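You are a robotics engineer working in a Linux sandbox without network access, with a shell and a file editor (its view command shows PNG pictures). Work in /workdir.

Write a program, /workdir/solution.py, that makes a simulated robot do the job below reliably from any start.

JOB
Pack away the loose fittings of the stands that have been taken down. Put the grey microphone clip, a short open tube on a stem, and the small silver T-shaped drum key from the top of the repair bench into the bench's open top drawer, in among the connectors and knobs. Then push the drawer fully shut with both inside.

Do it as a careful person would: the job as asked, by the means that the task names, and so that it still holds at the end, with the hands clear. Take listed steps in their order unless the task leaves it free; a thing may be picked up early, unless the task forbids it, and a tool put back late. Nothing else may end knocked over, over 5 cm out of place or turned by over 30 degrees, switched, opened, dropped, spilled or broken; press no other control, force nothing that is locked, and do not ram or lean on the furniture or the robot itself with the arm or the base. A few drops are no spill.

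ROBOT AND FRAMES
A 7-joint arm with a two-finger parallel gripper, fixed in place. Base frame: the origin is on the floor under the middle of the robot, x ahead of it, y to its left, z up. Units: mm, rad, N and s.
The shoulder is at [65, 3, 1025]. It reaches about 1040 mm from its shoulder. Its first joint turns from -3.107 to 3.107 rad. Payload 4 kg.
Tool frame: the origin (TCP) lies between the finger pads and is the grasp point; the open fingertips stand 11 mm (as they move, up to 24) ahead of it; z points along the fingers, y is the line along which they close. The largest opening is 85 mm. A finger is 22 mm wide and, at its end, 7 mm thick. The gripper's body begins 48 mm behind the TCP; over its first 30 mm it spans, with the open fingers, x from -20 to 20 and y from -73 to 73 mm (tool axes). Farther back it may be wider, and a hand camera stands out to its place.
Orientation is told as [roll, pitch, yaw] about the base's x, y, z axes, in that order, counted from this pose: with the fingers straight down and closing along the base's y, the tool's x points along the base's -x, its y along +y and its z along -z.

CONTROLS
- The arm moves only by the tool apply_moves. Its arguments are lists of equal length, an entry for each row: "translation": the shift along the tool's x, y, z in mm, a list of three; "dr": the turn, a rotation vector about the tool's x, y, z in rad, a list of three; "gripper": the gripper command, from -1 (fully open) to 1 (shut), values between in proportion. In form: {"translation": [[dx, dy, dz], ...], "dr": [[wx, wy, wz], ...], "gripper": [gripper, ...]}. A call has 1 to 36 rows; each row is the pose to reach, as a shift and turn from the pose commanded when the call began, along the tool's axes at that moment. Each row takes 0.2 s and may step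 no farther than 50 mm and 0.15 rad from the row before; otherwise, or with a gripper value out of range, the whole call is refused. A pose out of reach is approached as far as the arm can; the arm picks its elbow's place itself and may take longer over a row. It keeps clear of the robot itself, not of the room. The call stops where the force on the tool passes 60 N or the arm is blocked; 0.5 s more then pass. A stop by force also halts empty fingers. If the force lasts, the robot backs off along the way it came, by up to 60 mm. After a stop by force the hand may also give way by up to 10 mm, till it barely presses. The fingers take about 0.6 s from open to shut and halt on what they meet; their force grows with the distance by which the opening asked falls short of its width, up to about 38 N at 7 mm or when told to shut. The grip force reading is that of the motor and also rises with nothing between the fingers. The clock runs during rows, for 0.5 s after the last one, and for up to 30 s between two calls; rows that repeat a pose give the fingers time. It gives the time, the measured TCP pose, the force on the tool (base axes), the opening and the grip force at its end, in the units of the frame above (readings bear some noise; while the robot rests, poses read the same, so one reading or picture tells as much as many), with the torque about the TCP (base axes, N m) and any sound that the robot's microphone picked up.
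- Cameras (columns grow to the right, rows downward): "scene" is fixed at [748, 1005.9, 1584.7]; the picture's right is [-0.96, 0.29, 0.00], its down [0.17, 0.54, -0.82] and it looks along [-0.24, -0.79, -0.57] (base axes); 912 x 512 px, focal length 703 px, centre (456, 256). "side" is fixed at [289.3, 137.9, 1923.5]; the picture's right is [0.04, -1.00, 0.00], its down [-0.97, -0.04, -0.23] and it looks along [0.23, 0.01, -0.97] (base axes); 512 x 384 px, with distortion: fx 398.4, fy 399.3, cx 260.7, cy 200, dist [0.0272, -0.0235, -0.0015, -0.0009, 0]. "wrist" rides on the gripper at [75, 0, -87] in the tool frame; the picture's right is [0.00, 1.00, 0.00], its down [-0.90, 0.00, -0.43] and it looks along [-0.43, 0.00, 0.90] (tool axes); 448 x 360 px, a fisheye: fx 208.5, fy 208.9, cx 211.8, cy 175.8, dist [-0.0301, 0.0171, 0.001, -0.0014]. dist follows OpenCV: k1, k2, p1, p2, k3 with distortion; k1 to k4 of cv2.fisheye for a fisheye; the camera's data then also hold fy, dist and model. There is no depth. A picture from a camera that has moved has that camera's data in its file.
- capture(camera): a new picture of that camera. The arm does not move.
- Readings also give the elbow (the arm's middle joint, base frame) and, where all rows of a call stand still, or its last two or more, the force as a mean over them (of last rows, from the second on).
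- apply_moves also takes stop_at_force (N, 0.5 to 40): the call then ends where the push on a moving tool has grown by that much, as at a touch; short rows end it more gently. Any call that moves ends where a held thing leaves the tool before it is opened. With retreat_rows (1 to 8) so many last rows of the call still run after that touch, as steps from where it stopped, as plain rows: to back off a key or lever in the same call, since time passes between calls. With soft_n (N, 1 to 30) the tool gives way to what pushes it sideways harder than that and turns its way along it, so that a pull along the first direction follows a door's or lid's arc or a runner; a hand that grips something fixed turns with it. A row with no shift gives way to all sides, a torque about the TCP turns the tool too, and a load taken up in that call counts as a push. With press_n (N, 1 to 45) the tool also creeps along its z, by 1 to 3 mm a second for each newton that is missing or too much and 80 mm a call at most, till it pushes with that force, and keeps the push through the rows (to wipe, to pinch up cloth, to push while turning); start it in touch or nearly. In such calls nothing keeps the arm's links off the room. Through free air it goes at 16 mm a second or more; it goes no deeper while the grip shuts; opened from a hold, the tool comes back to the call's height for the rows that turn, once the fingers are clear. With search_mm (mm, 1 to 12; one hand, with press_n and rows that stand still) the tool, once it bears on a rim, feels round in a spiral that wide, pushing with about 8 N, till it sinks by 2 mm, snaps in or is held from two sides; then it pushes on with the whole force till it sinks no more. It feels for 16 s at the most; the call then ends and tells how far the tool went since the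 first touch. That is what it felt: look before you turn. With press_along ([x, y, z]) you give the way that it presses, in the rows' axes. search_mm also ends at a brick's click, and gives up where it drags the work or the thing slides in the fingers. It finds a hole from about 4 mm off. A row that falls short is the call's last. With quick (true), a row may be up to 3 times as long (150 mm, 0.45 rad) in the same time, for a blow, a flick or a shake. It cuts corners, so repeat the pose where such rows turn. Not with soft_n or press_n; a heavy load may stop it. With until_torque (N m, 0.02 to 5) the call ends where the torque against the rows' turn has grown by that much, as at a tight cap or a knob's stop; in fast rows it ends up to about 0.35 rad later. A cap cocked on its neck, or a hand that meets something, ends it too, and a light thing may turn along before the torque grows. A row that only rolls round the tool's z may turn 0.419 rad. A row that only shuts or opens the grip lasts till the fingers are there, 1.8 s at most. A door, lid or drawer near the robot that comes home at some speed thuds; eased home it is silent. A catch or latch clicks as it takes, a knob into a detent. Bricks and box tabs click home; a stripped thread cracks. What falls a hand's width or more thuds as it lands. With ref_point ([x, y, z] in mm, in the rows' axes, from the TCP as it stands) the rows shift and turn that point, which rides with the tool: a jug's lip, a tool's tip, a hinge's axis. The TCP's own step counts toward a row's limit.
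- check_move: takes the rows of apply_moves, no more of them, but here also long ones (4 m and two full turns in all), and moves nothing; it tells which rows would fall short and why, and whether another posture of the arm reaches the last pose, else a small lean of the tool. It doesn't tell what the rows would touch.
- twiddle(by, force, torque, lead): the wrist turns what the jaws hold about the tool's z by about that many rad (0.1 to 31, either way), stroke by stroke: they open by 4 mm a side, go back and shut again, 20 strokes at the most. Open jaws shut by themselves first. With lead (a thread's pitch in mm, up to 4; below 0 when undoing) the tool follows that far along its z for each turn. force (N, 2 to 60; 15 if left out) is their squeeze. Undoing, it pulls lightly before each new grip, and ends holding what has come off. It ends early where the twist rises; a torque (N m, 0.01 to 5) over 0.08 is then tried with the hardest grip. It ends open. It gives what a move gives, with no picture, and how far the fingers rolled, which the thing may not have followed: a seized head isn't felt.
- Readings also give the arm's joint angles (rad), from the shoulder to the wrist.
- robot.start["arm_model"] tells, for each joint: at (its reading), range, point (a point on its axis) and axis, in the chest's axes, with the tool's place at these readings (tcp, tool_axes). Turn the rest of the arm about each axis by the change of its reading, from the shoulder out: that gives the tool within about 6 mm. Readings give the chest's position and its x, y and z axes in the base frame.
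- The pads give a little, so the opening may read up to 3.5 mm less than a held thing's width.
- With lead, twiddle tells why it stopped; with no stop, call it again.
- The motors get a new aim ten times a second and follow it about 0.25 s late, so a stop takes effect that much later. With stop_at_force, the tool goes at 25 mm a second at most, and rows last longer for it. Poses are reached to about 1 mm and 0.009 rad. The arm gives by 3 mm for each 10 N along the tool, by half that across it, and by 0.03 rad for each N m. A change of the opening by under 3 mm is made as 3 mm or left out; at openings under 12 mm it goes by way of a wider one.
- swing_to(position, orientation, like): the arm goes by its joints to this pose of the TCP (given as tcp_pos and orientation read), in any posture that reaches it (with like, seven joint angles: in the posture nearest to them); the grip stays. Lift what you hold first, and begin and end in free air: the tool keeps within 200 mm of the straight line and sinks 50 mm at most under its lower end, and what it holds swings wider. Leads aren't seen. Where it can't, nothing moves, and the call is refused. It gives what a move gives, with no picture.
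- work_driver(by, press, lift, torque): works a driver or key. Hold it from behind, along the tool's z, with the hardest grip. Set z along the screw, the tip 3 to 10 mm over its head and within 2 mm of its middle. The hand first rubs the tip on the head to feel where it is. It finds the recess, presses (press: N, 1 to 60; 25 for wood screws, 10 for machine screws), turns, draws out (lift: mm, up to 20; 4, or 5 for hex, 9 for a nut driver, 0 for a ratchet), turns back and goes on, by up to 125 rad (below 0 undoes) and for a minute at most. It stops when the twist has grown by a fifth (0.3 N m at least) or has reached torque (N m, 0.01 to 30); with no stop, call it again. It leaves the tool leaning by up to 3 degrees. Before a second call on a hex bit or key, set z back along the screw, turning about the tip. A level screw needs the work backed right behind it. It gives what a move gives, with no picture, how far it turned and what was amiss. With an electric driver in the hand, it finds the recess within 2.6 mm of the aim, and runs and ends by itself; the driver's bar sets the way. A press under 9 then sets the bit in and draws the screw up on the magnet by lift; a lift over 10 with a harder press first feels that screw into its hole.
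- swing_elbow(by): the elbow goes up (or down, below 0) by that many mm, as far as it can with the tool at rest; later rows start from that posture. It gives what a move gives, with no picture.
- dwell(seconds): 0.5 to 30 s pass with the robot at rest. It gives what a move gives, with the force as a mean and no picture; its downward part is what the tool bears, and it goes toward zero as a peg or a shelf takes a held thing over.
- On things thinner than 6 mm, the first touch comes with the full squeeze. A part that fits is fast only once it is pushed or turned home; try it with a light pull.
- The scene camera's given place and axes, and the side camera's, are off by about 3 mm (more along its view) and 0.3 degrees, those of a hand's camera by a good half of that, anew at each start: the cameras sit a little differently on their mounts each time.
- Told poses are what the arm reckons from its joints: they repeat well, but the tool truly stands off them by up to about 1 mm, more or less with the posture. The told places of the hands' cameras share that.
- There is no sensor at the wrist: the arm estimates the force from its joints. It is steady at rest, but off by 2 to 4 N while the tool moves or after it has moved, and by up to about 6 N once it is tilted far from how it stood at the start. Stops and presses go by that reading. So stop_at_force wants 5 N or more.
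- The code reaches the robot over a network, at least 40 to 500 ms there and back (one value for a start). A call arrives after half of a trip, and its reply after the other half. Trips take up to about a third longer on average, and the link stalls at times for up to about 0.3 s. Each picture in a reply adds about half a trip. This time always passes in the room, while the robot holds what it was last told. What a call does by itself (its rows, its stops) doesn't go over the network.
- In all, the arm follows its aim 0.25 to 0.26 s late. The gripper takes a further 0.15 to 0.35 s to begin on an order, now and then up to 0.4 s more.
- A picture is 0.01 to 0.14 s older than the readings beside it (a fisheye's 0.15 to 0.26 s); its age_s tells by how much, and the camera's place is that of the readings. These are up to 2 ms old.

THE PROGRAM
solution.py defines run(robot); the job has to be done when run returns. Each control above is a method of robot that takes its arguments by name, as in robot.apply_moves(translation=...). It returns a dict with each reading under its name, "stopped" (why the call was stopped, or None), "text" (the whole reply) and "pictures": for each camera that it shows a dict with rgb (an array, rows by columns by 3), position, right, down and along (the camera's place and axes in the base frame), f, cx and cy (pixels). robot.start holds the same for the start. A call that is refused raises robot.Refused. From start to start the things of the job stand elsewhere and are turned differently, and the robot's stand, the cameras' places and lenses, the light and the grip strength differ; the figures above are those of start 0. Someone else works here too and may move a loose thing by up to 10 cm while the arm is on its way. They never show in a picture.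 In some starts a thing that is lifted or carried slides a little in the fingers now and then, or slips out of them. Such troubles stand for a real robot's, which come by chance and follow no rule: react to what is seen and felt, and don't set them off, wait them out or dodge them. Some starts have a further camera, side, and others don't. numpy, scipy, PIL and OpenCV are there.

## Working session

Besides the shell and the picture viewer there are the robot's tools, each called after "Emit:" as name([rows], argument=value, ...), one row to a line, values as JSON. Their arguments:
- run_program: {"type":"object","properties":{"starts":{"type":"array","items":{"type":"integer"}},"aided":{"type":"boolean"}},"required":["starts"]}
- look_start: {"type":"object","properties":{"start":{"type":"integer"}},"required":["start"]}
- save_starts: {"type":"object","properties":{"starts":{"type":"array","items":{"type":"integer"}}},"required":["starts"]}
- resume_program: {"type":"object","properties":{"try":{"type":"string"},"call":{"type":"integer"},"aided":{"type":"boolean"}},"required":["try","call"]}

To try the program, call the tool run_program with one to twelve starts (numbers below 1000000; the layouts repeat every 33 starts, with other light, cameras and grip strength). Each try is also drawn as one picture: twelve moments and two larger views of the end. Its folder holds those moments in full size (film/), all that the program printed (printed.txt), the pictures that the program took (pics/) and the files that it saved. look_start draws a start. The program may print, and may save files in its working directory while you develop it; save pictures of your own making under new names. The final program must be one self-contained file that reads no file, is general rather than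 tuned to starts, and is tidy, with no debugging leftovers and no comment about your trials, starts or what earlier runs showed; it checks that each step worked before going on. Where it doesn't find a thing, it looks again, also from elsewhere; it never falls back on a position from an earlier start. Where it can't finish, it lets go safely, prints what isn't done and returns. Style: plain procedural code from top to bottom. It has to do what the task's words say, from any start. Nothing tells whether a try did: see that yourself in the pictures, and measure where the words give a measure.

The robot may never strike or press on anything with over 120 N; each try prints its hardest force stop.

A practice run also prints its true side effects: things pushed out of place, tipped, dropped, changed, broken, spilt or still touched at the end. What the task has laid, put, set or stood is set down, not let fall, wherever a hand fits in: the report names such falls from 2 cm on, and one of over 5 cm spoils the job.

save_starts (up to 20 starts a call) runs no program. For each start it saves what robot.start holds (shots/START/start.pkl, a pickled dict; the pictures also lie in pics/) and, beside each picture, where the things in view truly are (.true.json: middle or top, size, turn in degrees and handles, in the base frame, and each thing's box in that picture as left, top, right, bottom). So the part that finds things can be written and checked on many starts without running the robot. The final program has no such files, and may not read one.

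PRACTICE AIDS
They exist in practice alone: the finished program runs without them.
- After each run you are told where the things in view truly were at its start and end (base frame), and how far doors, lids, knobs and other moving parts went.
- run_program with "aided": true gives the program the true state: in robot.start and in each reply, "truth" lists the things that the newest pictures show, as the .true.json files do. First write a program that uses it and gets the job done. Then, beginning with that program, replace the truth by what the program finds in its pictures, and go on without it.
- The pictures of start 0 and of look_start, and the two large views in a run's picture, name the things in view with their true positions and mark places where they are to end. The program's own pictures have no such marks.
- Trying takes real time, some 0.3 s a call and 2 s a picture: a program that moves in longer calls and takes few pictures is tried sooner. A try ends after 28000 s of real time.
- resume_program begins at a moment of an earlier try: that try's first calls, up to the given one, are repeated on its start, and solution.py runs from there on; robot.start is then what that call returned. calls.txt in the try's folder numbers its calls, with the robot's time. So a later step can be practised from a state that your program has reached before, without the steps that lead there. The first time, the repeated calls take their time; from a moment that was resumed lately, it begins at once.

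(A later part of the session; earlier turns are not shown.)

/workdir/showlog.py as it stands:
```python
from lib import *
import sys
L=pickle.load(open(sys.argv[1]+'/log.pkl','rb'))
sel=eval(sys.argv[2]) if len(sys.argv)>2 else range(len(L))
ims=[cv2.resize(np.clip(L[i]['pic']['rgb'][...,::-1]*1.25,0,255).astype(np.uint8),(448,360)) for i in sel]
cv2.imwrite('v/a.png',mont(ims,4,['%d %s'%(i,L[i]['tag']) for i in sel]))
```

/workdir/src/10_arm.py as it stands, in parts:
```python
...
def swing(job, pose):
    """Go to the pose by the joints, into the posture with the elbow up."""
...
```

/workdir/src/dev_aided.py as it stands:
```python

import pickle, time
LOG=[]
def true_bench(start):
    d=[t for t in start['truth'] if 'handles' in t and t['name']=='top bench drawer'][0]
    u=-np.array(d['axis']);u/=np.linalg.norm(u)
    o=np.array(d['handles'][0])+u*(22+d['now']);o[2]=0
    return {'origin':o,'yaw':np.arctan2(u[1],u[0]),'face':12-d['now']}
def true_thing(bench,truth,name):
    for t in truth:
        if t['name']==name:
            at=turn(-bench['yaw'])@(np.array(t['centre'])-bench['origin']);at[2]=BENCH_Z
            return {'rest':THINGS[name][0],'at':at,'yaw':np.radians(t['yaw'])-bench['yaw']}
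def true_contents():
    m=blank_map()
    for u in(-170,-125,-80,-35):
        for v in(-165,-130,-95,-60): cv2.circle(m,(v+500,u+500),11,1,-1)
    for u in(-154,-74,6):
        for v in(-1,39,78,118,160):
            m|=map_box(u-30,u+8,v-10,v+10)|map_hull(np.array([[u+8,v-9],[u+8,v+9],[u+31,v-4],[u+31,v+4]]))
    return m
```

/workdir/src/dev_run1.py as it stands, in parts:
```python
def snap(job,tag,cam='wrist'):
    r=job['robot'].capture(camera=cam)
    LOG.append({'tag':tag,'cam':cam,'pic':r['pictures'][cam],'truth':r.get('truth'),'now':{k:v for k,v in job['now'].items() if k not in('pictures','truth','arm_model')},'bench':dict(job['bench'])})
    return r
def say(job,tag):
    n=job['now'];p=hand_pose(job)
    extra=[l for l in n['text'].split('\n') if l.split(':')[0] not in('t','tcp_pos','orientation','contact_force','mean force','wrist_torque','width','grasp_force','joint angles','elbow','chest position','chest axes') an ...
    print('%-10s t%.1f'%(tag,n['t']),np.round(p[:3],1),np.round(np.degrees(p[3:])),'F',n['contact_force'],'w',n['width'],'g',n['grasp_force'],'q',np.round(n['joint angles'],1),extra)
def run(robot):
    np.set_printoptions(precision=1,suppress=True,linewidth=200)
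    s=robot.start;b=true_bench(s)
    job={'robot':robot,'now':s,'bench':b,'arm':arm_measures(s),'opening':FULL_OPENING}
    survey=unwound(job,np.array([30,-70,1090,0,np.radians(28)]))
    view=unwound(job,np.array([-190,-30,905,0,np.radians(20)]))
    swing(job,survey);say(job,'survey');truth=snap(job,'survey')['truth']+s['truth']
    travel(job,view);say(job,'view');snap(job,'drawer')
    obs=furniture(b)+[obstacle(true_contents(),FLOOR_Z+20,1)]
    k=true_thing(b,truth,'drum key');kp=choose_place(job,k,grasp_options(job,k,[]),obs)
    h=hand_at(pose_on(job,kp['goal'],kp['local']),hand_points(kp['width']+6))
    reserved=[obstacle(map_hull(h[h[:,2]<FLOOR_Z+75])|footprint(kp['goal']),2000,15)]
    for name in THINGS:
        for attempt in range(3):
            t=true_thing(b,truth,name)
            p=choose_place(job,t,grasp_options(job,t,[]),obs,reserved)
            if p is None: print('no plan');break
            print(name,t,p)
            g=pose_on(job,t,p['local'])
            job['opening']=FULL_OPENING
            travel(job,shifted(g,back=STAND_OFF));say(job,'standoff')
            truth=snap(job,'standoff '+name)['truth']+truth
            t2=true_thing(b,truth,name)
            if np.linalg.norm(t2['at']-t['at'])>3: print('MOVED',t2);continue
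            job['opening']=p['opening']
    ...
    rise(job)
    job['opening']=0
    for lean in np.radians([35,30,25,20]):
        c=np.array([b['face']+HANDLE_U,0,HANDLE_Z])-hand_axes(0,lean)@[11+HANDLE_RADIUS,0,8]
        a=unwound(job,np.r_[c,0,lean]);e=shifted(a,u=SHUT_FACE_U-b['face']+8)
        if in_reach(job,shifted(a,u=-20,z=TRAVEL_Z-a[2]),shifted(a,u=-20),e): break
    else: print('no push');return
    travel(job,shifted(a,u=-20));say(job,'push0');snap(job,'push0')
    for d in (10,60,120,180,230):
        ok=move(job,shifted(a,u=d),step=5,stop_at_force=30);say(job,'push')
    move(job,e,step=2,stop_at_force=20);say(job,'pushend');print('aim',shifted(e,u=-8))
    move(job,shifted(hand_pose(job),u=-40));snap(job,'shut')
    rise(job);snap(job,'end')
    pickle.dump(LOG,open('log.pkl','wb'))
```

```bash
cd /workdir && python3 showlog.py runs/006_start0 'range(16)' && cat runs/006_start0/printed.txt | cut -c1-260 | head -70
```

```text
survey     t9.1 [  29.9  -70.  1089.6] [ 0. 28.] F [-0.3, 1.5, 2.6] w 85.1 g 0.0 q [ 0.4  0.6  0.   1.1  0.2  1.1 -0.5] []
view       t12.2 [-190.8  -29.5  906.1] [ 0. 20.] F [1.5, 0.2, 1.3] w 85.1 g 0.0 q [ 0.7  0.4  0.   1.9  0.4  0.6 -0.9] []
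microphone clip {'rest': 'clip standing', 'at': array([  73., -173.,  900.]), 'yaw': np.float64(-0.8203047484373349)} {'local': array([-0. , -1.2, 52.1,  1.6,  0.2]), 'width': 32, 'opening': 56, 'score': np.float64(13.805586296259284), 'goal': {'rest': 'clip s
standoff   t17.4 [  62.5 -182.  1025.4] [43. 10.] F [0.9, 0.8, 0.7] w 85.1 g 0.0 q [-0.   0.9 -0.4  0.6  0.2  1.5  0.5] []
MOVED {'rest': 'clip standing', 'at': array([ 85., -81., 900.]), 'yaw': np.float64(-0.6806784082777885)}
microphone clip {'rest': 'clip standing', 'at': array([ 85., -81., 900.]), 'yaw': np.float64(-0.6806784082777885)} {'local': array([-0. , -2.4, 52.8,  1.6,  0.3]), 'width': 32, 'opening': 56, 'score': np.float64(13.373084261471881), 'goal': {'rest': 'clip stan
standoff   t19.4 [  69.2 -101.3 1024.4] [51. 18.] F [3.6, 0.5, 0.5] w 85.1 g 0.0 q [ 0.   0.9 -0.5  0.7  0.2  1.4  0.6] []
near       t20.9 [ 78.2 -88.6 976.9] [51. 18.] F [2.5, 0.4, 0.3] w 56.0 g 0.1 q [ 0.   0.9 -0.5  0.7  0.2  1.3  0.6] []
nearer     t22.5 [ 83.3 -84.1 956.4] [51. 18.] F [0.8, 0.0, 1.3] w 56.0 g 0.1 q [ 0.   1.  -0.5  0.8  0.2  1.2  0.6] []
down       t23.9 [ 83.3 -82.9 952.4] [51. 18.] F [2.6, -1.5, 1.2] w 56.0 g 0.1 q [ 0.   0.9 -0.5  0.8  0.2  1.2  0.6] []
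shut       t26.1 [ 83.3 -83.1 952.9] [51. 18.] F [1.8, -1.5, 0.8] w 32.5 g 37.2 q [ 0.   0.9 -0.5  0.8  0.2  1.2  0.6] []
lift       t27.4 [ 83.7 -82.5 994.3] [51. 18.] F [2.5, 0.7, 0.5] w 32.5 g 37.8 q [ 0.1  0.9 -0.5  0.6  0.2  1.3  0.6] []
[{'name': 'microphone clip', 'centre': [755.0, 200.0, 972.0], 'size': [32.0, 40.0, 62.0], 'yaw': -38.0, 'tilt': 0, 'foot_top_z': [941.0, 1003.0]}]
hover      t32.1 [-118.1  136.   811.6] [90. 18.] F [3.6, -0.1, -0.7] w 32.5 g 38.0 q [ 0.3  1.  -0.6  1.3  0.3  0.8  0.8] []
[{'name': 'microphone clip', 'centre': [551.0, 419.0, 790.0], 'size': [32.0, 40.0, 62.0], 'yaw': 1.0, 'tilt': 1, 'foot_top_z': [759.0, 821.0]}]
low        t34.2 [-118.   136.8  784.7] [90. 18.] F [2.0, -1.2, 0.0] w 32.5 g 37.0 q [ 0.3  1.  -0.6  1.3  0.3  0.8  0.8] []
touch      t36.9 [-118.1  136.9  776.6] [90. 18.] F [1.2, 0.7, 4.6] w 32.5 g 38.1 q [ 0.3  1.  -0.6  1.3  0.3  0.7  0.8] []
aim [-118.   136.6  776.8    1.6    0.3]
open       t38.5 [-118.3  136.5  773.9] [90. 18.] F [4.9, -0.1, 0.7] w 38.1 g 0.1 q [ 0.3  1.  -0.6  1.3  0.3  0.7  0.8] []
[{'name': 'microphone clip', 'centre': [551.0, 420.0, 755.0], 'size': [32.0, 40.0, 62.0], 'yaw': 0.0, 'tilt': 0, 'foot_top_z': [724.0, 785.0]}]
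drum key {'rest': 'key lying', 'at': array([ 53., -25., 900.]), 'yaw': np.float64(-1.710422666954443)} {'local': array([-0.4, -0. , 27.7,  3.1,  0.3]), 'width': 10, 'opening': 34, 'score': np.float64(9.677276919084207), 'goal': {'rest': 'key lying', 'at': arra
standoff   t55.7 [ 49.6 -47.8 998.7] [82. 18.] F [3.8, -0.2, -0.5] w 85.1 g 0.0 q [ 0.1  1.  -0.6  0.5  0.2  1.5  1.1] []
near       t57.4 [ 52.4 -32.  951.7] [82. 18.] F [2.7, -0.3, 0.4] w 34.4 g 0.0 q [ 0.1  1.  -0.6  0.6  0.2  1.4  1.1] []
nearer     t59.1 [ 52.5 -25.8 931.4] [82. 18.] F [2.3, -0.4, 1.0] w 34.4 g 0.1 q [ 0.1  1.1 -0.6  0.6  0.2  1.4  1. ] []
down       t60.5 [ 53.1 -24.4 928.3] [82. 18.] F [3.7, 0.6, 0.4] w 34.4 g 0.0 q [ 0.1  1.1 -0.6  0.6  0.2  1.4  1. ] []
shut       t62.5 [ 53.  -24.4 928.2] [82. 18.] F [3.5, 0.6, 0.3] w 9.5 g 38.1 q [ 0.1  1.1 -0.6  0.6  0.2  1.4  1. ] []
lift       t64.1 [ 53.6 -24.8 968.5] [82. 18.] F [2.0, 1.1, 0.2] w 9.5 g 38.0 q [ 0.1  1.1 -0.6  0.5  0.2  1.5  1.1] []
[{'name': 'drum key', 'centre': [723.0, 255.0, 945.0], 'size': [46.0, 42.0, 10.0], 'yaw': -98.0, 'tilt': 2, 'foot_top_z': [940.0, 951.0]}]
hover      t68.6 [-109.8  -31.1  786.7] [150.  18.] F [1.9, 1.6, 0.2] w 9.5 g 37.6 q [ 0.   1.1 -0.7  1.1  0.4  1.2  2. ] []
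[{'name': 'drum key', 'centre': [560.0, 249.0, 764.0], 'size': [46.0, 42.0, 10.0], 'yaw': -30.0, 'tilt': 1, 'foot_top_z': [759.0, 770.0]}]
low        t70.6 [-110.3  -31.3  759.7] [150.  18.] F [2.2, -0.5, 0.8] w 9.5 g 37.7 q [ 0.   1.2 -0.7  1.1  0.4  1.2  2. ] []
touch      t73.4 [-109.3  -30.1  751.4] [150.  18.] F [1.4, 0.6, 5.9] w 9.5 g 37.7 q [ 0.   1.2 -0.7  1.1  0.4  1.2  2. ] []
aim [-110.3  -30.8  751.7    2.6    0.3]
open       t75.0 [-110.1  -30.5  750.8] [150.  18.] F [1.7, 0.4, 4.9] w 16.5 g 0.0 q [ 0.   1.2 -0.7  1.1  0.4  1.2  2. ] []
[{'name': 'drum key', 'centre': [559.0, 249.0, 729.0], 'size': [46.0, 42.0, 10.0], 'yaw': -30.0, 'tilt': 7, 'foot_top_z': [722.0, 736.0]}]
push0      t95.4 [-308.5    0.3  799. ] [ 0. 25.] F [2.3, 0.4, -1.2] w 0.0 g 29.4 q [ 1.3  0.6  0.3  2.3  1.2  0.2 -2.1] []
push       t97.6 [-279.4   -0.5  797. ] [ 0. 25.] F [-1.8, 0.4, -0.7] w 0.0 g 28.1 q [ 1.1  0.6  0.3  2.2  1.1  0.2 -2. ] []
push       t100.6 [-227.9   -0.4  797.6] [-0. 25.] F [-1.3, -0.5, -0.6] w 0.0 g 28.6 q [ 1.   0.6  0.2  2.1  1.   0.3 -1.8] []
push       t104.0 [-168.2    0.   798.6] [-0. 25.] F [1.4, -0.5, -1.5] w 0.0 g 29.5 q [ 0.8  0.7  0.1  2.   1.   0.3 -1.6] []
push       t107.3 [-108.8    0.1  799.3] [-0. 25.] F [-2.0, 0.1, -0.9] w 0.0 g 28.2 q [ 0.6  0.7 -0.1  1.8  0.9  0.4 -1.4] []
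push       t110.3 [-58.4   0.8 798.3] [ 0. 25.] F [-1.0, 0.5, -0.2] w 0.0 g 28.2 q [ 0.5  0.8 -0.2  1.6  0.8  0.5 -1.3] []
pushend    t114.1 [-36.7   0.7 794.9] [ 0. 24.] F [-9.9, -0.5, -1.2] w 0.0 g 27.7 q [ 0.4  0.9 -0.2  1.5  0.8  0.5 -1.2] ['heard: click']
aim [-38.5   0.  798.1   0.    0.4]
```

View /workdir/v/a.png

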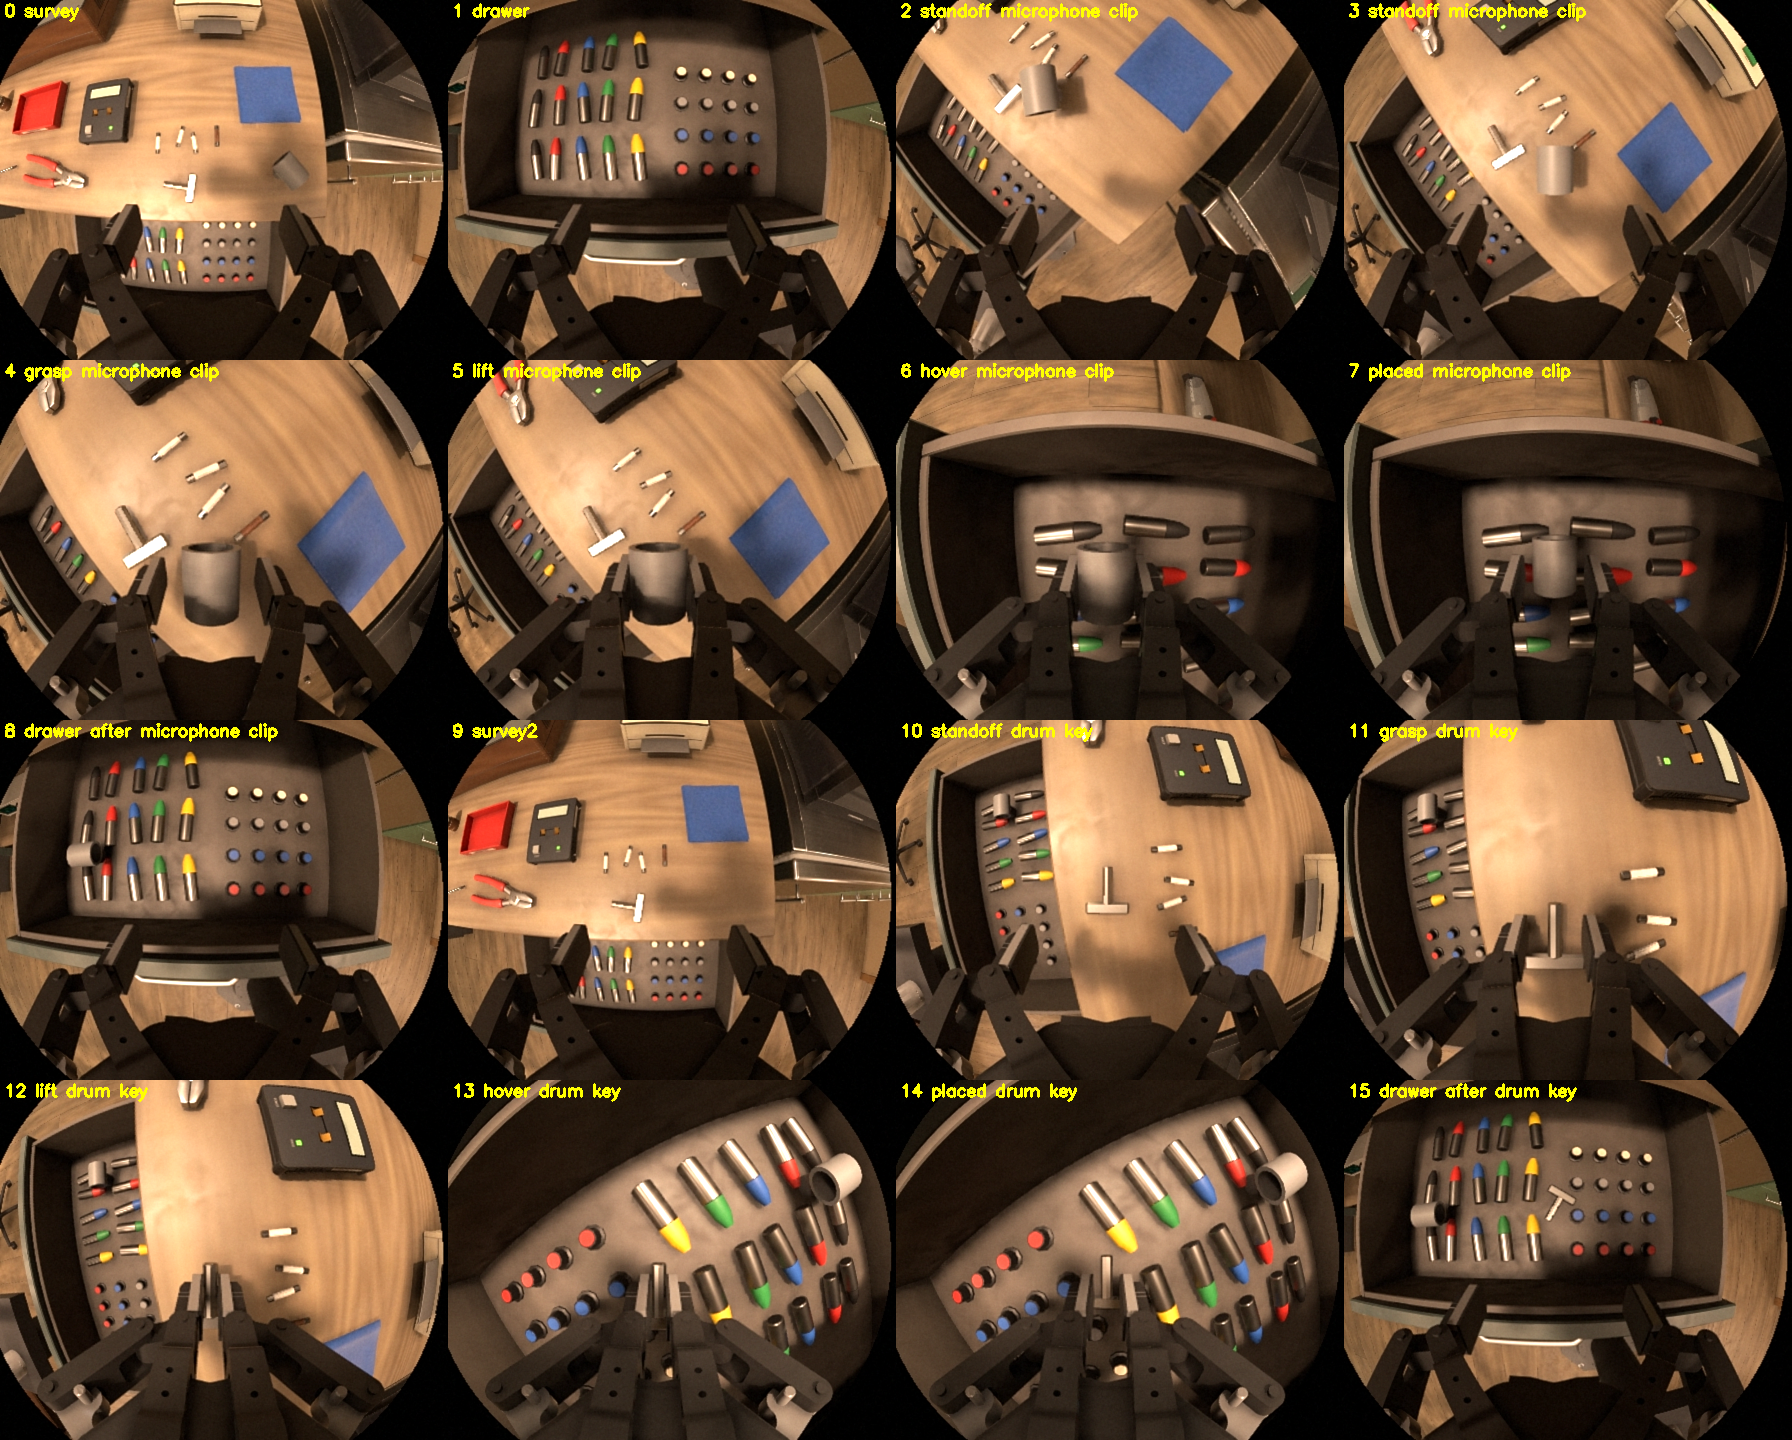

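```bash
cd /workdir && python3 - <<'E'
s=open('src/dev_run1.py').read()
s=s.replace("def say(job,tag):","OUT=open('out.txt','w')\ndef pr(*a): print(*a,file=OUT,flush=True)\ndef say(job,tag):")
s=s.replace("print(","pr(").replace("def pr(*a): pr(","def pr(*a): print(")
s=s.replace("np.array([30,-70,1090,0,np.radians(28)])","np.array([0,-70,1090,0,np.radians(28)])")
s=s.replace("    swing(job,survey);","    pickle.dump({k:v for k,v in s.items()},open('start.pkl','wb'))\n    swing(job,survey);")
s=s.replace("pr('LOST');snap(job,'lost','scene');break","print('LOST',name);snap(job,'lost','scene');break")
s=s.replace("pr('MOVED',t2)","print('MOVED',name,t['at'],t2['at'])")
s=s.replace("else: pr('no push');return","else: print('no push');pickle.dump(LOG,open('log.pkl','wb'));return")
s=s.replace("for d in (10,60,120,180,230):","for d in (10,230):")
s=s.replace("pr('no plan')","print('no plan')")
open('src/dev_run1.py','w').write(s)
E
cat src/00_head.py src/10_arm.py src/30_plan.py src/dev_aided.py src/dev_run1.py > solution.py; python3 -c "import ast;ast.parse(open('solution.py').read())"; grep -n "print\|pr(" src/dev_run1.py | cut -c1-150
```

```text
7:def pr(*a): print(*a,file=OUT,flush=True)
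11:    pr('%-10s t%.1f'%(tag,n['t']),np.round(p[:3],1),np.round(np.degrees(p[3:])),'F',n['contact_force'],'w',n['width'],'g',n['grasp_force'],'q',np.r
13:    np.set_printoptions(precision=1,suppress=True,linewidth=200)
24:    reserved=[obstacle(map_hull(h[h[:,2]<FLOOR_Z+75])|footpr(kp['goal']),2000,15)]
29:            if p is None: print('no plan');break
30:            pr(name,t,p)
36:            if np.linalg.norm(t2['at']-t['at'])>3: print('MOVED',name,t['at'],t2['at']);continue
43:            if np.linalg.norm(t2['at']-t['at'])>3: print('MOVED',name,t['at'],t2['at']);move(job,shifted(g,back=STAND_OFF));continue
46:            pr([x for x in snap(job,'lift '+name)['truth'] if x['name']==name])
50:            pr([x for x in truth if x['name']==name][:1])
51:            if not ok or job['now']['width']<5: print('LOST',name);snap(job,'lost','scene');break
54:            pr('aim',z)
57:            pr([x for x in snap(job,'placed '+name)['truth'] if x['name']==name])
58:            obs=obs+[obstacle(footpr(p['goal']),FLOOR_Z+(62 if 'clip' in name else 10),4)];reserved=[]
69:    else: print('no push');pickle.dump(LOG,open('log.pkl','wb'));return
73:    move(job,e,step=2,stop_at_force=20);say(job,'pushend');pr('aim',shifted(e,u=-8))
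```

Emit:
run_program(starts=[3303,6606,9910,1335,2669,3632,4292,5284], aided=true)

```text
start 3303: the program crashed; ended at 14 s after 4 calls; force stops 0; side effects: none; picture: runs/007_start3303/film.png
truly, at the start (base frame, mm): microphone clip middle [634.0, 238.0, 931.0], turned -152.0 degrees; top bench drawer top [550.0, 380.0, 724.0], turned -90.0 degrees; drum key middle [751.0, 356.0, 905.0], turned 22.0 degrees; top bench drawer middle [483.0, 380.0, 758.0], slid to 250.0 (shut 0.0, open 400.0); ceramic fuse middle [635.0, 334.0, 903.0], turned -79.0 degrees; ceramic fuse middle [646.0, 302.0, 903.0], turned -89.0 degrees; ceramic fuse middle [645.0, 355.0, 903.0], turned 76.0 degrees; ceramic fuse middle [636.0, 389.0, 903.0], turned 90.0 degrees; spare knob middle [395.0, 250.0, 732.0], turned -28.0 degrees; spare knob middle [395.0, 215.0, 732.0], turned -175.0 degrees; spare knob middle [350.0, 250.0, 732.0], turned -113.0 degrees; spare knob middle [395.0, 285.0, 732.0], turned 179.0 degrees; spare knob middle [350.0, 215.0, 732.0], turned 125.0 degrees; spare knob middle [350.0, 285.0, 732.0], turned 35.0 degrees; spare knob middle [440.0, 250.0, 732.0], turned 179.0 degrees; spare knob middle [440.0, 215.0, 732.0], turned 97.0 degrees
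truly, at the end (base frame, mm): microphone clip middle [634.0, 238.0, 931.0], turned -152.0 degrees; top bench drawer top [550.0, 380.0, 724.0], turned -90.0 degrees; drum key middle [751.0, 356.0, 905.0], turned 22.0 degrees; top bench drawer middle [483.0, 380.0, 758.0], slid to 250.0 (shut 0.0, open 400.0); cable connector middle [366.0, 378.0, 733.0], turned 6.0 degrees; spare knob middle [350.0, 320.0, 732.0], turned 102.0 degrees; spare knob middle [350.0, 285.0, 732.0], turned 35.0 degrees; cable connector middle [366.0, 418.0, 733.0], turned 6.0 degrees; spare knob middle [395.0, 320.0, 732.0], turned -159.0 degrees; spare knob middle [395.0, 285.0, 732.0], turned 179.0 degrees; spare knob middle [350.0, 250.0, 732.0], turned -113.0 degrees; cable connector middle [366.0, 458.0, 733.0], turned 7.0 degrees; spare knob middle [440.0, 320.0, 732.0], turned 136.0 degrees; cable connector middle [446.0, 382.0, 733.0], turned -5.0 degrees; spare knob middle [395.0, 250.0, 732.0], turned -28.0 degrees; spare knob middle [440.0, 285.0, 732.0], turned 1.0 degrees
truly, parts that move: top bench drawer slides from 0 (shut) to 400 (open) mm: 250 at the start, 250 to 250 on the way, 250 at the end; fuse checker power button slides from 0 (shut) to 2 (open) mm: -0 at the start, -0 to -0 on the way, -0 at the end
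Traceback (most recent call last):
  File "solution.py", line 437, in run
    reserved=[obstacle(map_hull(h[h[:,2]<FLOOR_Z+75])|footpr(kp['goal']),2000,15)]
                                                      ^^^^^^
NameError: name 'footpr' is not defined. Did you mean: 'footprint'?

start 6606: the program crashed; ended at 15 s after 4 calls; force stops 0; side effects: none; picture: runs/007_start6606/film.png
truly, at the start (base frame, mm): microphone clip middle [502.0, 291.0, 931.0], turned 93.0 degrees; top bench drawer top [400.0, 530.0, 724.0], turned -90.0 degrees; drum key middle [614.0, 521.0, 905.0], turned -12.0 degrees; top bench drawer middle [333.0, 530.0, 758.0], slid to 250.0 (shut 0.0, open 400.0); microwave door middle [646.0, -34.0, 993.0], turned to 0.0 degrees (shut 0.0, open 100.0); microwave power dial middle [618.0, -263.0, 1046.0], turned to 180.0 degrees (shut 0.0, open 180.0); microwave timer dial middle [618.0, -263.0, 949.0], turned to -0.0 degrees (shut 0.0, open 300.0)
truly, at the end (base frame, mm): microphone clip middle [502.0, 291.0, 931.0], turned 93.0 degrees; top bench drawer top [400.0, 530.0, 724.0], turned -90.0 degrees; drum key middle [614.0, 521.0, 905.0], turned -12.0 degrees; top bench drawer middle [333.0, 530.0, 758.0], slid to 250.0 (shut 0.0, open 400.0); spare knob middle [200.0, 470.0, 732.0], turned 102.0 degrees; cable connector middle [216.0, 528.0, 733.0], turned 6.0 degrees; spare knob middle [200.0, 435.0, 732.0], turned 35.0 degrees; spare knob middle [245.0, 470.0, 732.0], turned -159.0 degrees; cable connector middle [216.0, 568.0, 733.0], turned 6.0 degrees; spare knob middle [245.0, 435.0, 732.0], turned 179.0 degrees; spare knob middle [200.0, 400.0, 732.0], turned -113.0 degrees; cable connector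 middle [216.0, 608.0, 733.0], turned 7.0 degrees; spare knob middle [290.0, 470.0, 732.0], turned 136.0 degrees; cable connector middle [296.0, 532.0, 733.0], turned -5.0 degrees; spare knob middle [245.0, 400.0, 732.0], turned -28.0 degrees; spare knob middle [290.0, 435.0, 732.0], turned 1.0 degrees
truly, parts that move: top bench drawer slides from 0 (shut) to 400 (open) mm: 250 at the start, 250 to 250 on the way, 250 at the end; microwave door turns from 0 (shut) to 100 (open) degrees: 0 at the start, 0 to 0 on the way, 0 at the end; microwave power dial turns from 0 (shut) to 180 (open) degrees: 180 at the start, 180 to 180 on the way, 180 at the end; microwave timer dial turns from 0 (shut) to 300 (open) degrees: -0 at the start, -0 to -0 on the way, -0 at the end; fuse checker power button slides from 0 (shut) to 2 (open) mm: -0 at the start, -0 to -0 on the way, -0 at the end
Traceback (most recent call last):
  File "solution.py", line 437, in run
    reserved=[obstacle(map_hull(h[h[:,2]<FLOOR_Z+75])|footpr(kp['goal']),2000,15)]
                                                      ^^^^^^
NameError: name 'footpr' is not defined. Did you mean: 'footprint'?

start 9910: the program crashed; ended at 10 s after 4 calls; force stops 0; side effects: none; picture: runs/007_start9910/film.png
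truly, at the start (base frame, mm): microphone clip middle [279.0, 615.0, 931.0], turned 113.0 degrees; top bench drawer top [226.0, 622.0, 724.0], turned -45.0 degrees; drum key middle [208.0, 642.0, 905.0], turned -57.0 degrees; top bench drawer middle [179.0, 575.0, 758.0], slid to 250.0 (shut 0.0, open 400.0); cable connector middle [98.0, 490.0, 733.0], turned 51.0 degrees; cable connector middle [69.0, 519.0, 733.0], turned 51.0 degrees; spare knob middle [127.0, 438.0, 732.0], turned 147.0 degrees; cable connector middle [41.0, 547.0, 733.0], turned 52.0 degrees; spare knob middle [152.0, 414.0, 732.0], turned 80.0 degrees; cable connector middle [9.0, 579.0, 733.0], turned 41.0 degrees; spare knob middle [177.0, 389.0, 732.0], turned -68.0 degrees; spare knob middle [159.0, 470.0, 732.0], turned -114.0 degrees; cable connector middle [-15.0, 604.0, 733.0], turned 52.0 degrees; spare knob middle [184.0, 445.0, 732.0], turned -136.0 degrees; spare knob middle [202.0, 364.0, 732.0], turned 170.0 degrees; spare knob middle [209.0, 421.0, 732.0], turned 17.0 degrees
truly, at the end (base frame, mm): microphone clip middle [279.0, 615.0, 931.0], turned 113.0 degrees; top bench drawer top [226.0, 622.0, 724.0], turned -45.0 degrees; drum key middle [208.0, 642.0, 905.0], turned -57.0 degrees; top bench drawer middle [179.0, 575.0, 758.0], slid to 250.0 (shut 0.0, open 400.0); cable connector middle [98.0, 490.0, 733.0], turned 51.0 degrees; spare knob middle [127.0, 438.0, 732.0], turned 147.0 degrees; spare knob middle [152.0, 414.0, 732.0], turned 80.0 degrees; cable connector middle [69.0, 519.0, 733.0], turned 51.0 degrees; spare knob middle [159.0, 470.0, 732.0], turned -114.0 degrees; spare knob middle [184.0, 445.0, 732.0], turned -136.0 degrees; spare knob middle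 [177.0, 389.0, 732.0], turned -68.0 degrees; cable connector middle [41.0, 547.0, 733.0], turned 52.0 degrees; spare knob middle [191.0, 502.0, 732.0], turned -179.0 degrees; cable connector middle [151.0, 550.0, 733.0], turned 40.0 degrees; spare knob middle [209.0, 421.0, 732.0], turned 17.0 degrees; spare knob middle [216.0, 477.0, 732.0], turned 46.0 degrees
truly, parts that move: top bench drawer slides from 0 (shut) to 400 (open) mm: 250 at the start, 250 to 250 on the way, 250 at the end; fuse checker power button slides from 0 (shut) to 2 (open) mm: -0 at the start, -0 to -0 on the way, -0 at the end
Traceback (most recent call last):
  File "solution.py", line 437, in run
    reserved=[obstacle(map_hull(h[h[:,2]<FLOOR_Z+75])|footpr(kp['goal']),2000,15)]
                                                      ^^^^^^
NameError: name 'footpr' is not defined. Did you mean: 'footprint'?

start 1335: the program crashed; ended at 16 s after 4 calls; force stops 0; side effects: none; picture: runs/007_start1335/film.png
truly, at the start (base frame, mm): microphone clip middle [566.0, 554.0, 931.0], turned 85.0 degrees; top bench drawer top [350.0, 580.0, 724.0], turned -90.0 degrees; drum key middle [394.0, 451.0, 905.0], turned 150.0 degrees; top bench drawer middle [283.0, 580.0, 758.0], slid to 250.0 (shut 0.0, open 400.0); bench rag middle [519.0, 419.0, 902.0], its own corners [[473.0, 367.0, 901.0], [477.0, 365.0, 902.0], [478.0, 368.0, 903.0], [474.0, 369.0, 905.0]], 27% lying open; ceramic fuse middle [446.0, 502.0, 903.0], turned -89.0 degrees; ceramic fuse middle [435.0, 534.0, 903.0], turned -79.0 degrees; ceramic fuse middle [445.0, 555.0, 903.0], turned 76.0 degrees; ceramic fuse middle [436.0, 589.0, 903.0], turned 90.0 degrees; microwave door middle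 [596.0, 16.0, 993.0], turned to 0.0 degrees (shut 0.0, open 100.0); label printer print button middle [680.0, 465.0, 973.0], slid to -0.0 (shut 0.0, open 2.0)
truly, at the end (base frame, mm): microphone clip middle [566.0, 554.0, 931.0], turned 85.0 degrees; top bench drawer top [350.0, 580.0, 724.0], turned -90.0 degrees; drum key middle [394.0, 451.0, 905.0], turned 150.0 degrees; top bench drawer middle [283.0, 580.0, 758.0], slid to 250.0 (shut 0.0, open 400.0); cable connector middle [166.0, 578.0, 733.0], turned 6.0 degrees; spare knob middle [150.0, 520.0, 732.0], turned 102.0 degrees; spare knob middle [150.0, 485.0, 732.0], turned 35.0 degrees; cable connector middle [166.0, 618.0, 733.0], turned 6.0 degrees; spare knob middle [195.0, 520.0, 732.0], turned -159.0 degrees; spare knob middle [195.0, 485.0, 732.0], turned 179.0 degrees; spare knob middle [150.0, 450.0, 732.0], turned -113.0 degrees; cable connector middle [166.0, 658.0, 733.0], turned 7.0 degrees; spare knob middle [240.0, 520.0, 732.0], turned 136.0 degrees; cable connector middle [246.0, 582.0, 733.0], turned -5.0 degrees; spare knob middle [195.0, 450.0, 732.0], turned -28.0 degrees; spare knob middle [240.0, 485.0, 732.0], turned 1.0 degrees
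truly, parts that move: top bench drawer slides from 0 (shut) to 400 (open) mm: 250 at the start, 250 to 250 on the way, 250 at the end; microwave door turns from 0 (shut) to 100 (open) degrees: 0 at the start, 0 to 0 on the way, 0 at the end; label printer print button slides from 0 (shut) to 2 (open) mm: -0 at the start, -0 to -0 on the way, -0 at the end; fuse checker power button slides from 0 (shut) to 2 (open) mm: -0 at the start, -0 to -0 on the way, -0 at the end
Traceback (most recent call last):
  File "solution.py", line 437, in run
    reserved=[obstacle(map_hull(h[h[:,2]<FLOOR_Z+75])|footpr(kp['goal']),2000,15)]
                                                      ^^^^^^
NameError: name 'footpr' is not defined. Did you mean: 'footprint'?

start 2669: the program crashed; ended at 14 s after 4 calls; force stops 0; side effects: none; picture: runs/007_start2669/film.png
truly, at the start (base frame, mm): microphone clip middle [496.0, -77.0, 931.0], turned -133.0 degrees; drum key middle [715.0, -132.0, 905.0], turned 88.0 degrees; top bench drawer middle [540.0, 68.0, 758.0], slid to 250.0 (shut 0.0, open 400.0); spare knob middle [403.0, 120.0, 732.0], turned 57.0 degrees; spare knob middle [378.0, 96.0, 732.0], turned -10.0 degrees; spare knob middle [354.0, 71.0, 732.0], turned -158.0 degrees; cable connector middle [455.0, 150.0, 733.0], turned -39.0 degrees
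truly, at the end (base frame, mm): microphone clip middle [496.0, -77.0, 931.0], turned -133.0 degrees; top bench drawer top [587.0, 21.0, 724.0], turned -135.0 degrees; drum key middle [715.0, -132.0, 905.0], turned 88.0 degrees; top bench drawer middle [540.0, 68.0, 758.0], slid to 250.0 (shut 0.0, open 400.0); cable connector middle [455.0, 150.0, 733.0], turned -39.0 degrees; spare knob middle [403.0, 120.0, 732.0], turned 57.0 degrees; spare knob middle [378.0, 96.0, 732.0], turned -10.0 degrees; cable connector middle [483.0, 178.0, 733.0], turned -39.0 degrees; spare knob middle [435.0, 89.0, 732.0], turned 156.0 degrees; spare knob middle [410.0, 64.0, 732.0], turned 134.0 degrees; spare knob middle [354.0, 71.0, 732.0], turned -158.0 degrees; cable connector middle [512.0, 207.0, 733.0], turned -38.0 degrees; spare knob middle [467.0, 57.0, 732.0], turned 91.0 degrees; cable connector middle [515.0, 97.0, 733.0], turned -50.0 degrees; spare knob middle [385.0, 39.0, 732.0], turned -73.0 degrees; spare knob middle [442.0, 32.0, 732.0], turned -44.0 degrees
truly, parts that move: top bench drawer slides from 0 (shut) to 400 (open) mm: 250 at the start, 250 to 250 on the way, 250 at the end; fuse checker power button slides from 0 (shut) to 2 (open) mm: -0 at the start, -0 to -0 on the way, -0 at the end
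Traceback (most recent call last):
  File "solution.py", line 437, in run
    reserved=[obstacle(map_hull(h[h[:,2]<FLOOR_Z+75])|footpr(kp['goal']),2000,15)]
                                                      ^^^^^^
NameError: name 'footpr' is not defined. Did you mean: 'footprint'?

start 3632: the program crashed; ended at 10 s after 4 calls; force stops 0; side effects: none; picture: runs/007_start3632/film.png
truly, at the start (base frame, mm): microphone clip middle [601.0, 37.0, 931.0], turned 78.0 degrees; top bench drawer top [600.0, 280.0, 724.0], turned -90.0 degrees; drum key middle [602.0, 356.0, 905.0], turned -87.0 degrees; top bench drawer middle [533.0, 280.0, 758.0], slid to 250.0 (shut 0.0, open 400.0)
truly, at the end (base frame, mm): microphone clip middle [601.0, 37.0, 931.0], turned 78.0 degrees; top bench drawer top [600.0, 280.0, 724.0], turned -90.0 degrees; drum key middle [602.0, 356.0, 905.0], turned -87.0 degrees; top bench drawer middle [533.0, 280.0, 758.0], slid to 250.0 (shut 0.0, open 400.0); cable connector middle [416.0, 278.0, 733.0], turned 6.0 degrees; spare knob middle [400.0, 220.0, 732.0], turned 102.0 degrees; spare knob middle [400.0, 185.0, 732.0], turned 35.0 degrees; cable connector middle [416.0, 318.0, 733.0], turned 6.0 degrees; spare knob middle [445.0, 220.0, 732.0], turned -159.0 degrees; spare knob middle [445.0, 185.0, 732.0], turned 179.0 degrees; spare knob middle [400.0, 150.0, 732.0], turned -113.0 degrees; cable connector middle [416.0, 358.0, 733.0], turned 7.0 degrees; spare knob middle [490.0, 220.0, 732.0], turned 136.0 degrees; cable connector middle [496.0, 282.0, 733.0], turned -5.0 degrees; spare knob middle [445.0, 150.0, 732.0], turned -28.0 degrees; spare knob middle [490.0, 185.0, 732.0], turned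 1.0 degrees
truly, parts that move: top bench drawer slides from 0 (shut) to 400 (open) mm: 250 at the start, 250 to 250 on the way, 250 at the end; fuse checker power button slides from 0 (shut) to 2 (open) mm: -0 at the start, -0 to -0 on the way, -0 at the end
Traceback (most recent call last):
  File "solution.py", line 437, in run
    reserved=[obstacle(map_hull(h[h[:,2]<FLOOR_Z+75])|footpr(kp['goal']),2000,15)]
                                                      ^^^^^^
NameError: name 'footpr' is not defined. Did you mean: 'footprint'?

start 4292: the program crashed; ended at 14 s after 4 calls; force stops 0; side effects: none; picture: runs/007_start4292/film.png
truly, at the start (base frame, mm): microphone clip middle [601.0, 37.0, 931.0], turned 78.0 degrees; top bench drawer top [600.0, 280.0, 724.0], turned -90.0 degrees; drum key middle [602.0, 356.0, 905.0], turned -87.0 degrees; top bench drawer middle [533.0, 280.0, 758.0], slid to 250.0 (shut 0.0, open 400.0); ceramic fuse middle [696.0, 202.0, 903.0], turned -89.0 degrees; ceramic fuse middle [685.0, 234.0, 903.0], turned -79.0 degrees; bench rag middle [769.0, 119.0, 902.0], its own corners [[723.0, 67.0, 901.0], [727.0, 65.0, 902.0], [728.0, 68.0, 903.0], [724.0, 69.0, 905.0]], 27% lying open; ceramic fuse middle [695.0, 255.0, 903.0], turned 76.0 degrees; spare knob middle [445.0, 115.0, 732.0], turned -175.0 degrees; spare knob middle [490.0, 115.0, 732.0], turned 97.0 degrees; spare knob middle [400.0, 115.0, 732.0], turned 125.0 degrees; spare knob middle [535.0, 115.0, 732.0], turned 32.0 degrees; spare knob middle [445.0, 150.0, 732.0], turned -28.0 degrees; spare knob middle [490.0, 150.0, 732.0], turned 179.0 degrees; ceramic fuse middle [686.0, 289.0, 903.0], turned 90.0 degrees; spare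 knob middle [400.0, 150.0, 732.0], turned -113.0 degrees
truly, at the end (base frame, mm): microphone clip middle [601.0, 37.0, 931.0], turned 78.0 degrees; top bench drawer top [600.0, 280.0, 724.0], turned -90.0 degrees; drum key middle [602.0, 356.0, 905.0], turned -87.0 degrees; top bench drawer middle [533.0, 280.0, 758.0], slid to 250.0 (shut 0.0, open 400.0); cable connector middle [416.0, 278.0, 733.0], turned 6.0 degrees; spare knob middle [400.0, 220.0, 732.0], turned 102.0 degrees; spare knob middle [400.0, 185.0, 732.0], turned 35.0 degrees; cable connector middle [416.0, 318.0, 733.0], turned 6.0 degrees; spare knob middle [445.0, 220.0, 732.0], turned -159.0 degrees; spare knob middle [445.0, 185.0, 732.0], turned 179.0 degrees; spare knob middle [400.0, 150.0, 732.0], turned -113.0 degrees; cable connector middle [416.0, 358.0, 733.0], turned 7.0 degrees; cable connector middle [496.0, 282.0, 733.0], turned -5.0 degrees; spare knob middle [490.0, 220.0, 732.0], turned 136.0 degrees; spare knob middle [445.0, 150.0, 732.0], turned -28.0 degrees; spare knob middle [490.0, 185.0, 732.0], turned 1.0 degrees
truly, parts that move: top bench drawer slides from 0 (shut) to 400 (open) mm: 250 at the start, 250 to 250 on the way, 250 at the end; fuse checker power button slides from 0 (shut) to 2 (open) mm: -0 at the start, -0 to -0 on the way, -0 at the end
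Traceback (most recent call last):
  File "solution.py", line 437, in run
    reserved=[obstacle(map_hull(h[h[:,2]<FLOOR_Z+75])|footpr(kp['goal']),2000,15)]
                                                      ^^^^^^
NameError: name 'footpr' is not defined. Did you mean: 'footprint'?

start 5284: the program crashed; ended at 11 s after 4 calls; force stops 0; side effects: none; picture: runs/007_start5284/film.png
truly, at the start (base frame, mm): microphone clip middle [646.0, 99.0, 931.0], turned -57.0 degrees; top bench drawer top [650.0, 280.0, 724.0], turned -90.0 degrees; drum key middle [654.0, 300.0, 905.0], turned 57.0 degrees; top bench drawer middle [583.0, 280.0, 758.0], slid to 250.0 (shut 0.0, open 400.0); spare knob middle [450.0, 115.0, 732.0], turned 125.0 degrees; spare knob middle [495.0, 115.0, 732.0], turned -175.0 degrees; spare knob middle [540.0, 115.0, 732.0], turned 97.0 degrees
truly, at the end (base frame, mm): microphone clip middle [646.0, 99.0, 931.0], turned -57.0 degrees; top bench drawer top [650.0, 280.0, 724.0], turned -90.0 degrees; drum key middle [654.0, 300.0, 905.0], turned 57.0 degrees; top bench drawer middle [583.0, 280.0, 758.0], slid to 250.0 (shut 0.0, open 400.0); cable connector middle [466.0, 278.0, 733.0], turned 6.0 degrees; spare knob middle [450.0, 220.0, 732.0], turned 102.0 degrees; spare knob middle [450.0, 185.0, 732.0], turned 35.0 degrees; cable connector middle [466.0, 318.0, 733.0], turned 6.0 degrees; spare knob middle [495.0, 220.0, 732.0], turned -159.0 degrees; spare knob middle [495.0, 185.0, 732.0], turned 179.0 degrees; spare knob middle [450.0, 150.0, 732.0], turned -113.0 degrees; cable connector middle [466.0, 358.0, 733.0], turned 7.0 degrees; spare knob middle [540.0, 220.0, 732.0], turned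 136.0 degrees; cable connector middle [546.0, 282.0, 733.0], turned -5.0 degrees; spare knob middle [495.0, 150.0, 732.0], turned -28.0 degrees; spare knob middle [540.0, 185.0, 732.0], turned 1.0 degrees
truly, parts that move: top bench drawer slides from 0 (shut) to 400 (open) mm: 250 at the start, 250 to 250 on the way, 250 at the end; fuse checker power button slides from 0 (shut) to 2 (open) mm: -0 at the start, -0 to -0 on the way, -0 at the end
Traceback (most recent call last):
  File "solution.py", line 437, in run
    reserved=[obstacle(map_hull(h[h[:,2]<FLOOR_Z+75])|footpr(kp['goal']),2000,15)]
                                                      ^^^^^^
NameError: name 'footpr' is not defined. Did you mean: 'footprint'?
```

```bash
cd /workdir && sed -i 's/footpr(/footprint(/g' src/dev_run1.py && cat src/00_head.py src/10_arm.py src/30_plan.py src/dev_aided.py src/dev_run1.py > solution.py; cat > lint.py <<'E'
import ast,builtins,sys
src=open(sys.argv[1] if len(sys.argv)>1 else 'solution.py').read();t=ast.parse(src)
top=set(dir(builtins))
for n in t.body:
    if isinstance(n,ast.FunctionDef): top.add(n.name)
    elif isinstance(n,(ast.Import,ast.ImportFrom)): top|={(a.asname or a.name).split('.')[0] for a in n.names}
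    else: top|={x.id for x in ast.walk(n) if isinstance(x,ast.Name) and isinstance(x.ctx,ast.Store)}
used=set()
for n in t.body:
    loc={x.id for x in ast.walk(n) if isinstance(x,ast.Name) and isinstance(x.ctx,ast.Store)}|{x.arg for x in ast.walk(n) if isinstance(x,ast.arg)}|{x.name for x in ast.walk(n) if isinstance(x,(ast.FunctionDef,ast.ExceptHandler))}
    for x in ast.walk(n):
        if isinstance(x,ast.Name) and isinstance(x.ctx,ast.Load):
            used.add(x.id)
            if x.id not in top|loc: print('UNDEFINED',x.id,'line',x.lineno)
print('unused:',sorted(top-set(dir(builtins))-used-{'run'}))
print('long lines:',[i+1 for i,l in enumerate(src.split('\n')) if len(l)>115][:10],'lines',src.count('\n'))
E
python3 lint.py; rm -rf runs/007_*
```

```text
unused: ['CONTENTS_HEIGHT', 'HANDLE_V', 'PANEL_U', 'WALL_Z', 'time']
long lines: [417, 423, 424, 456] lines 489
```

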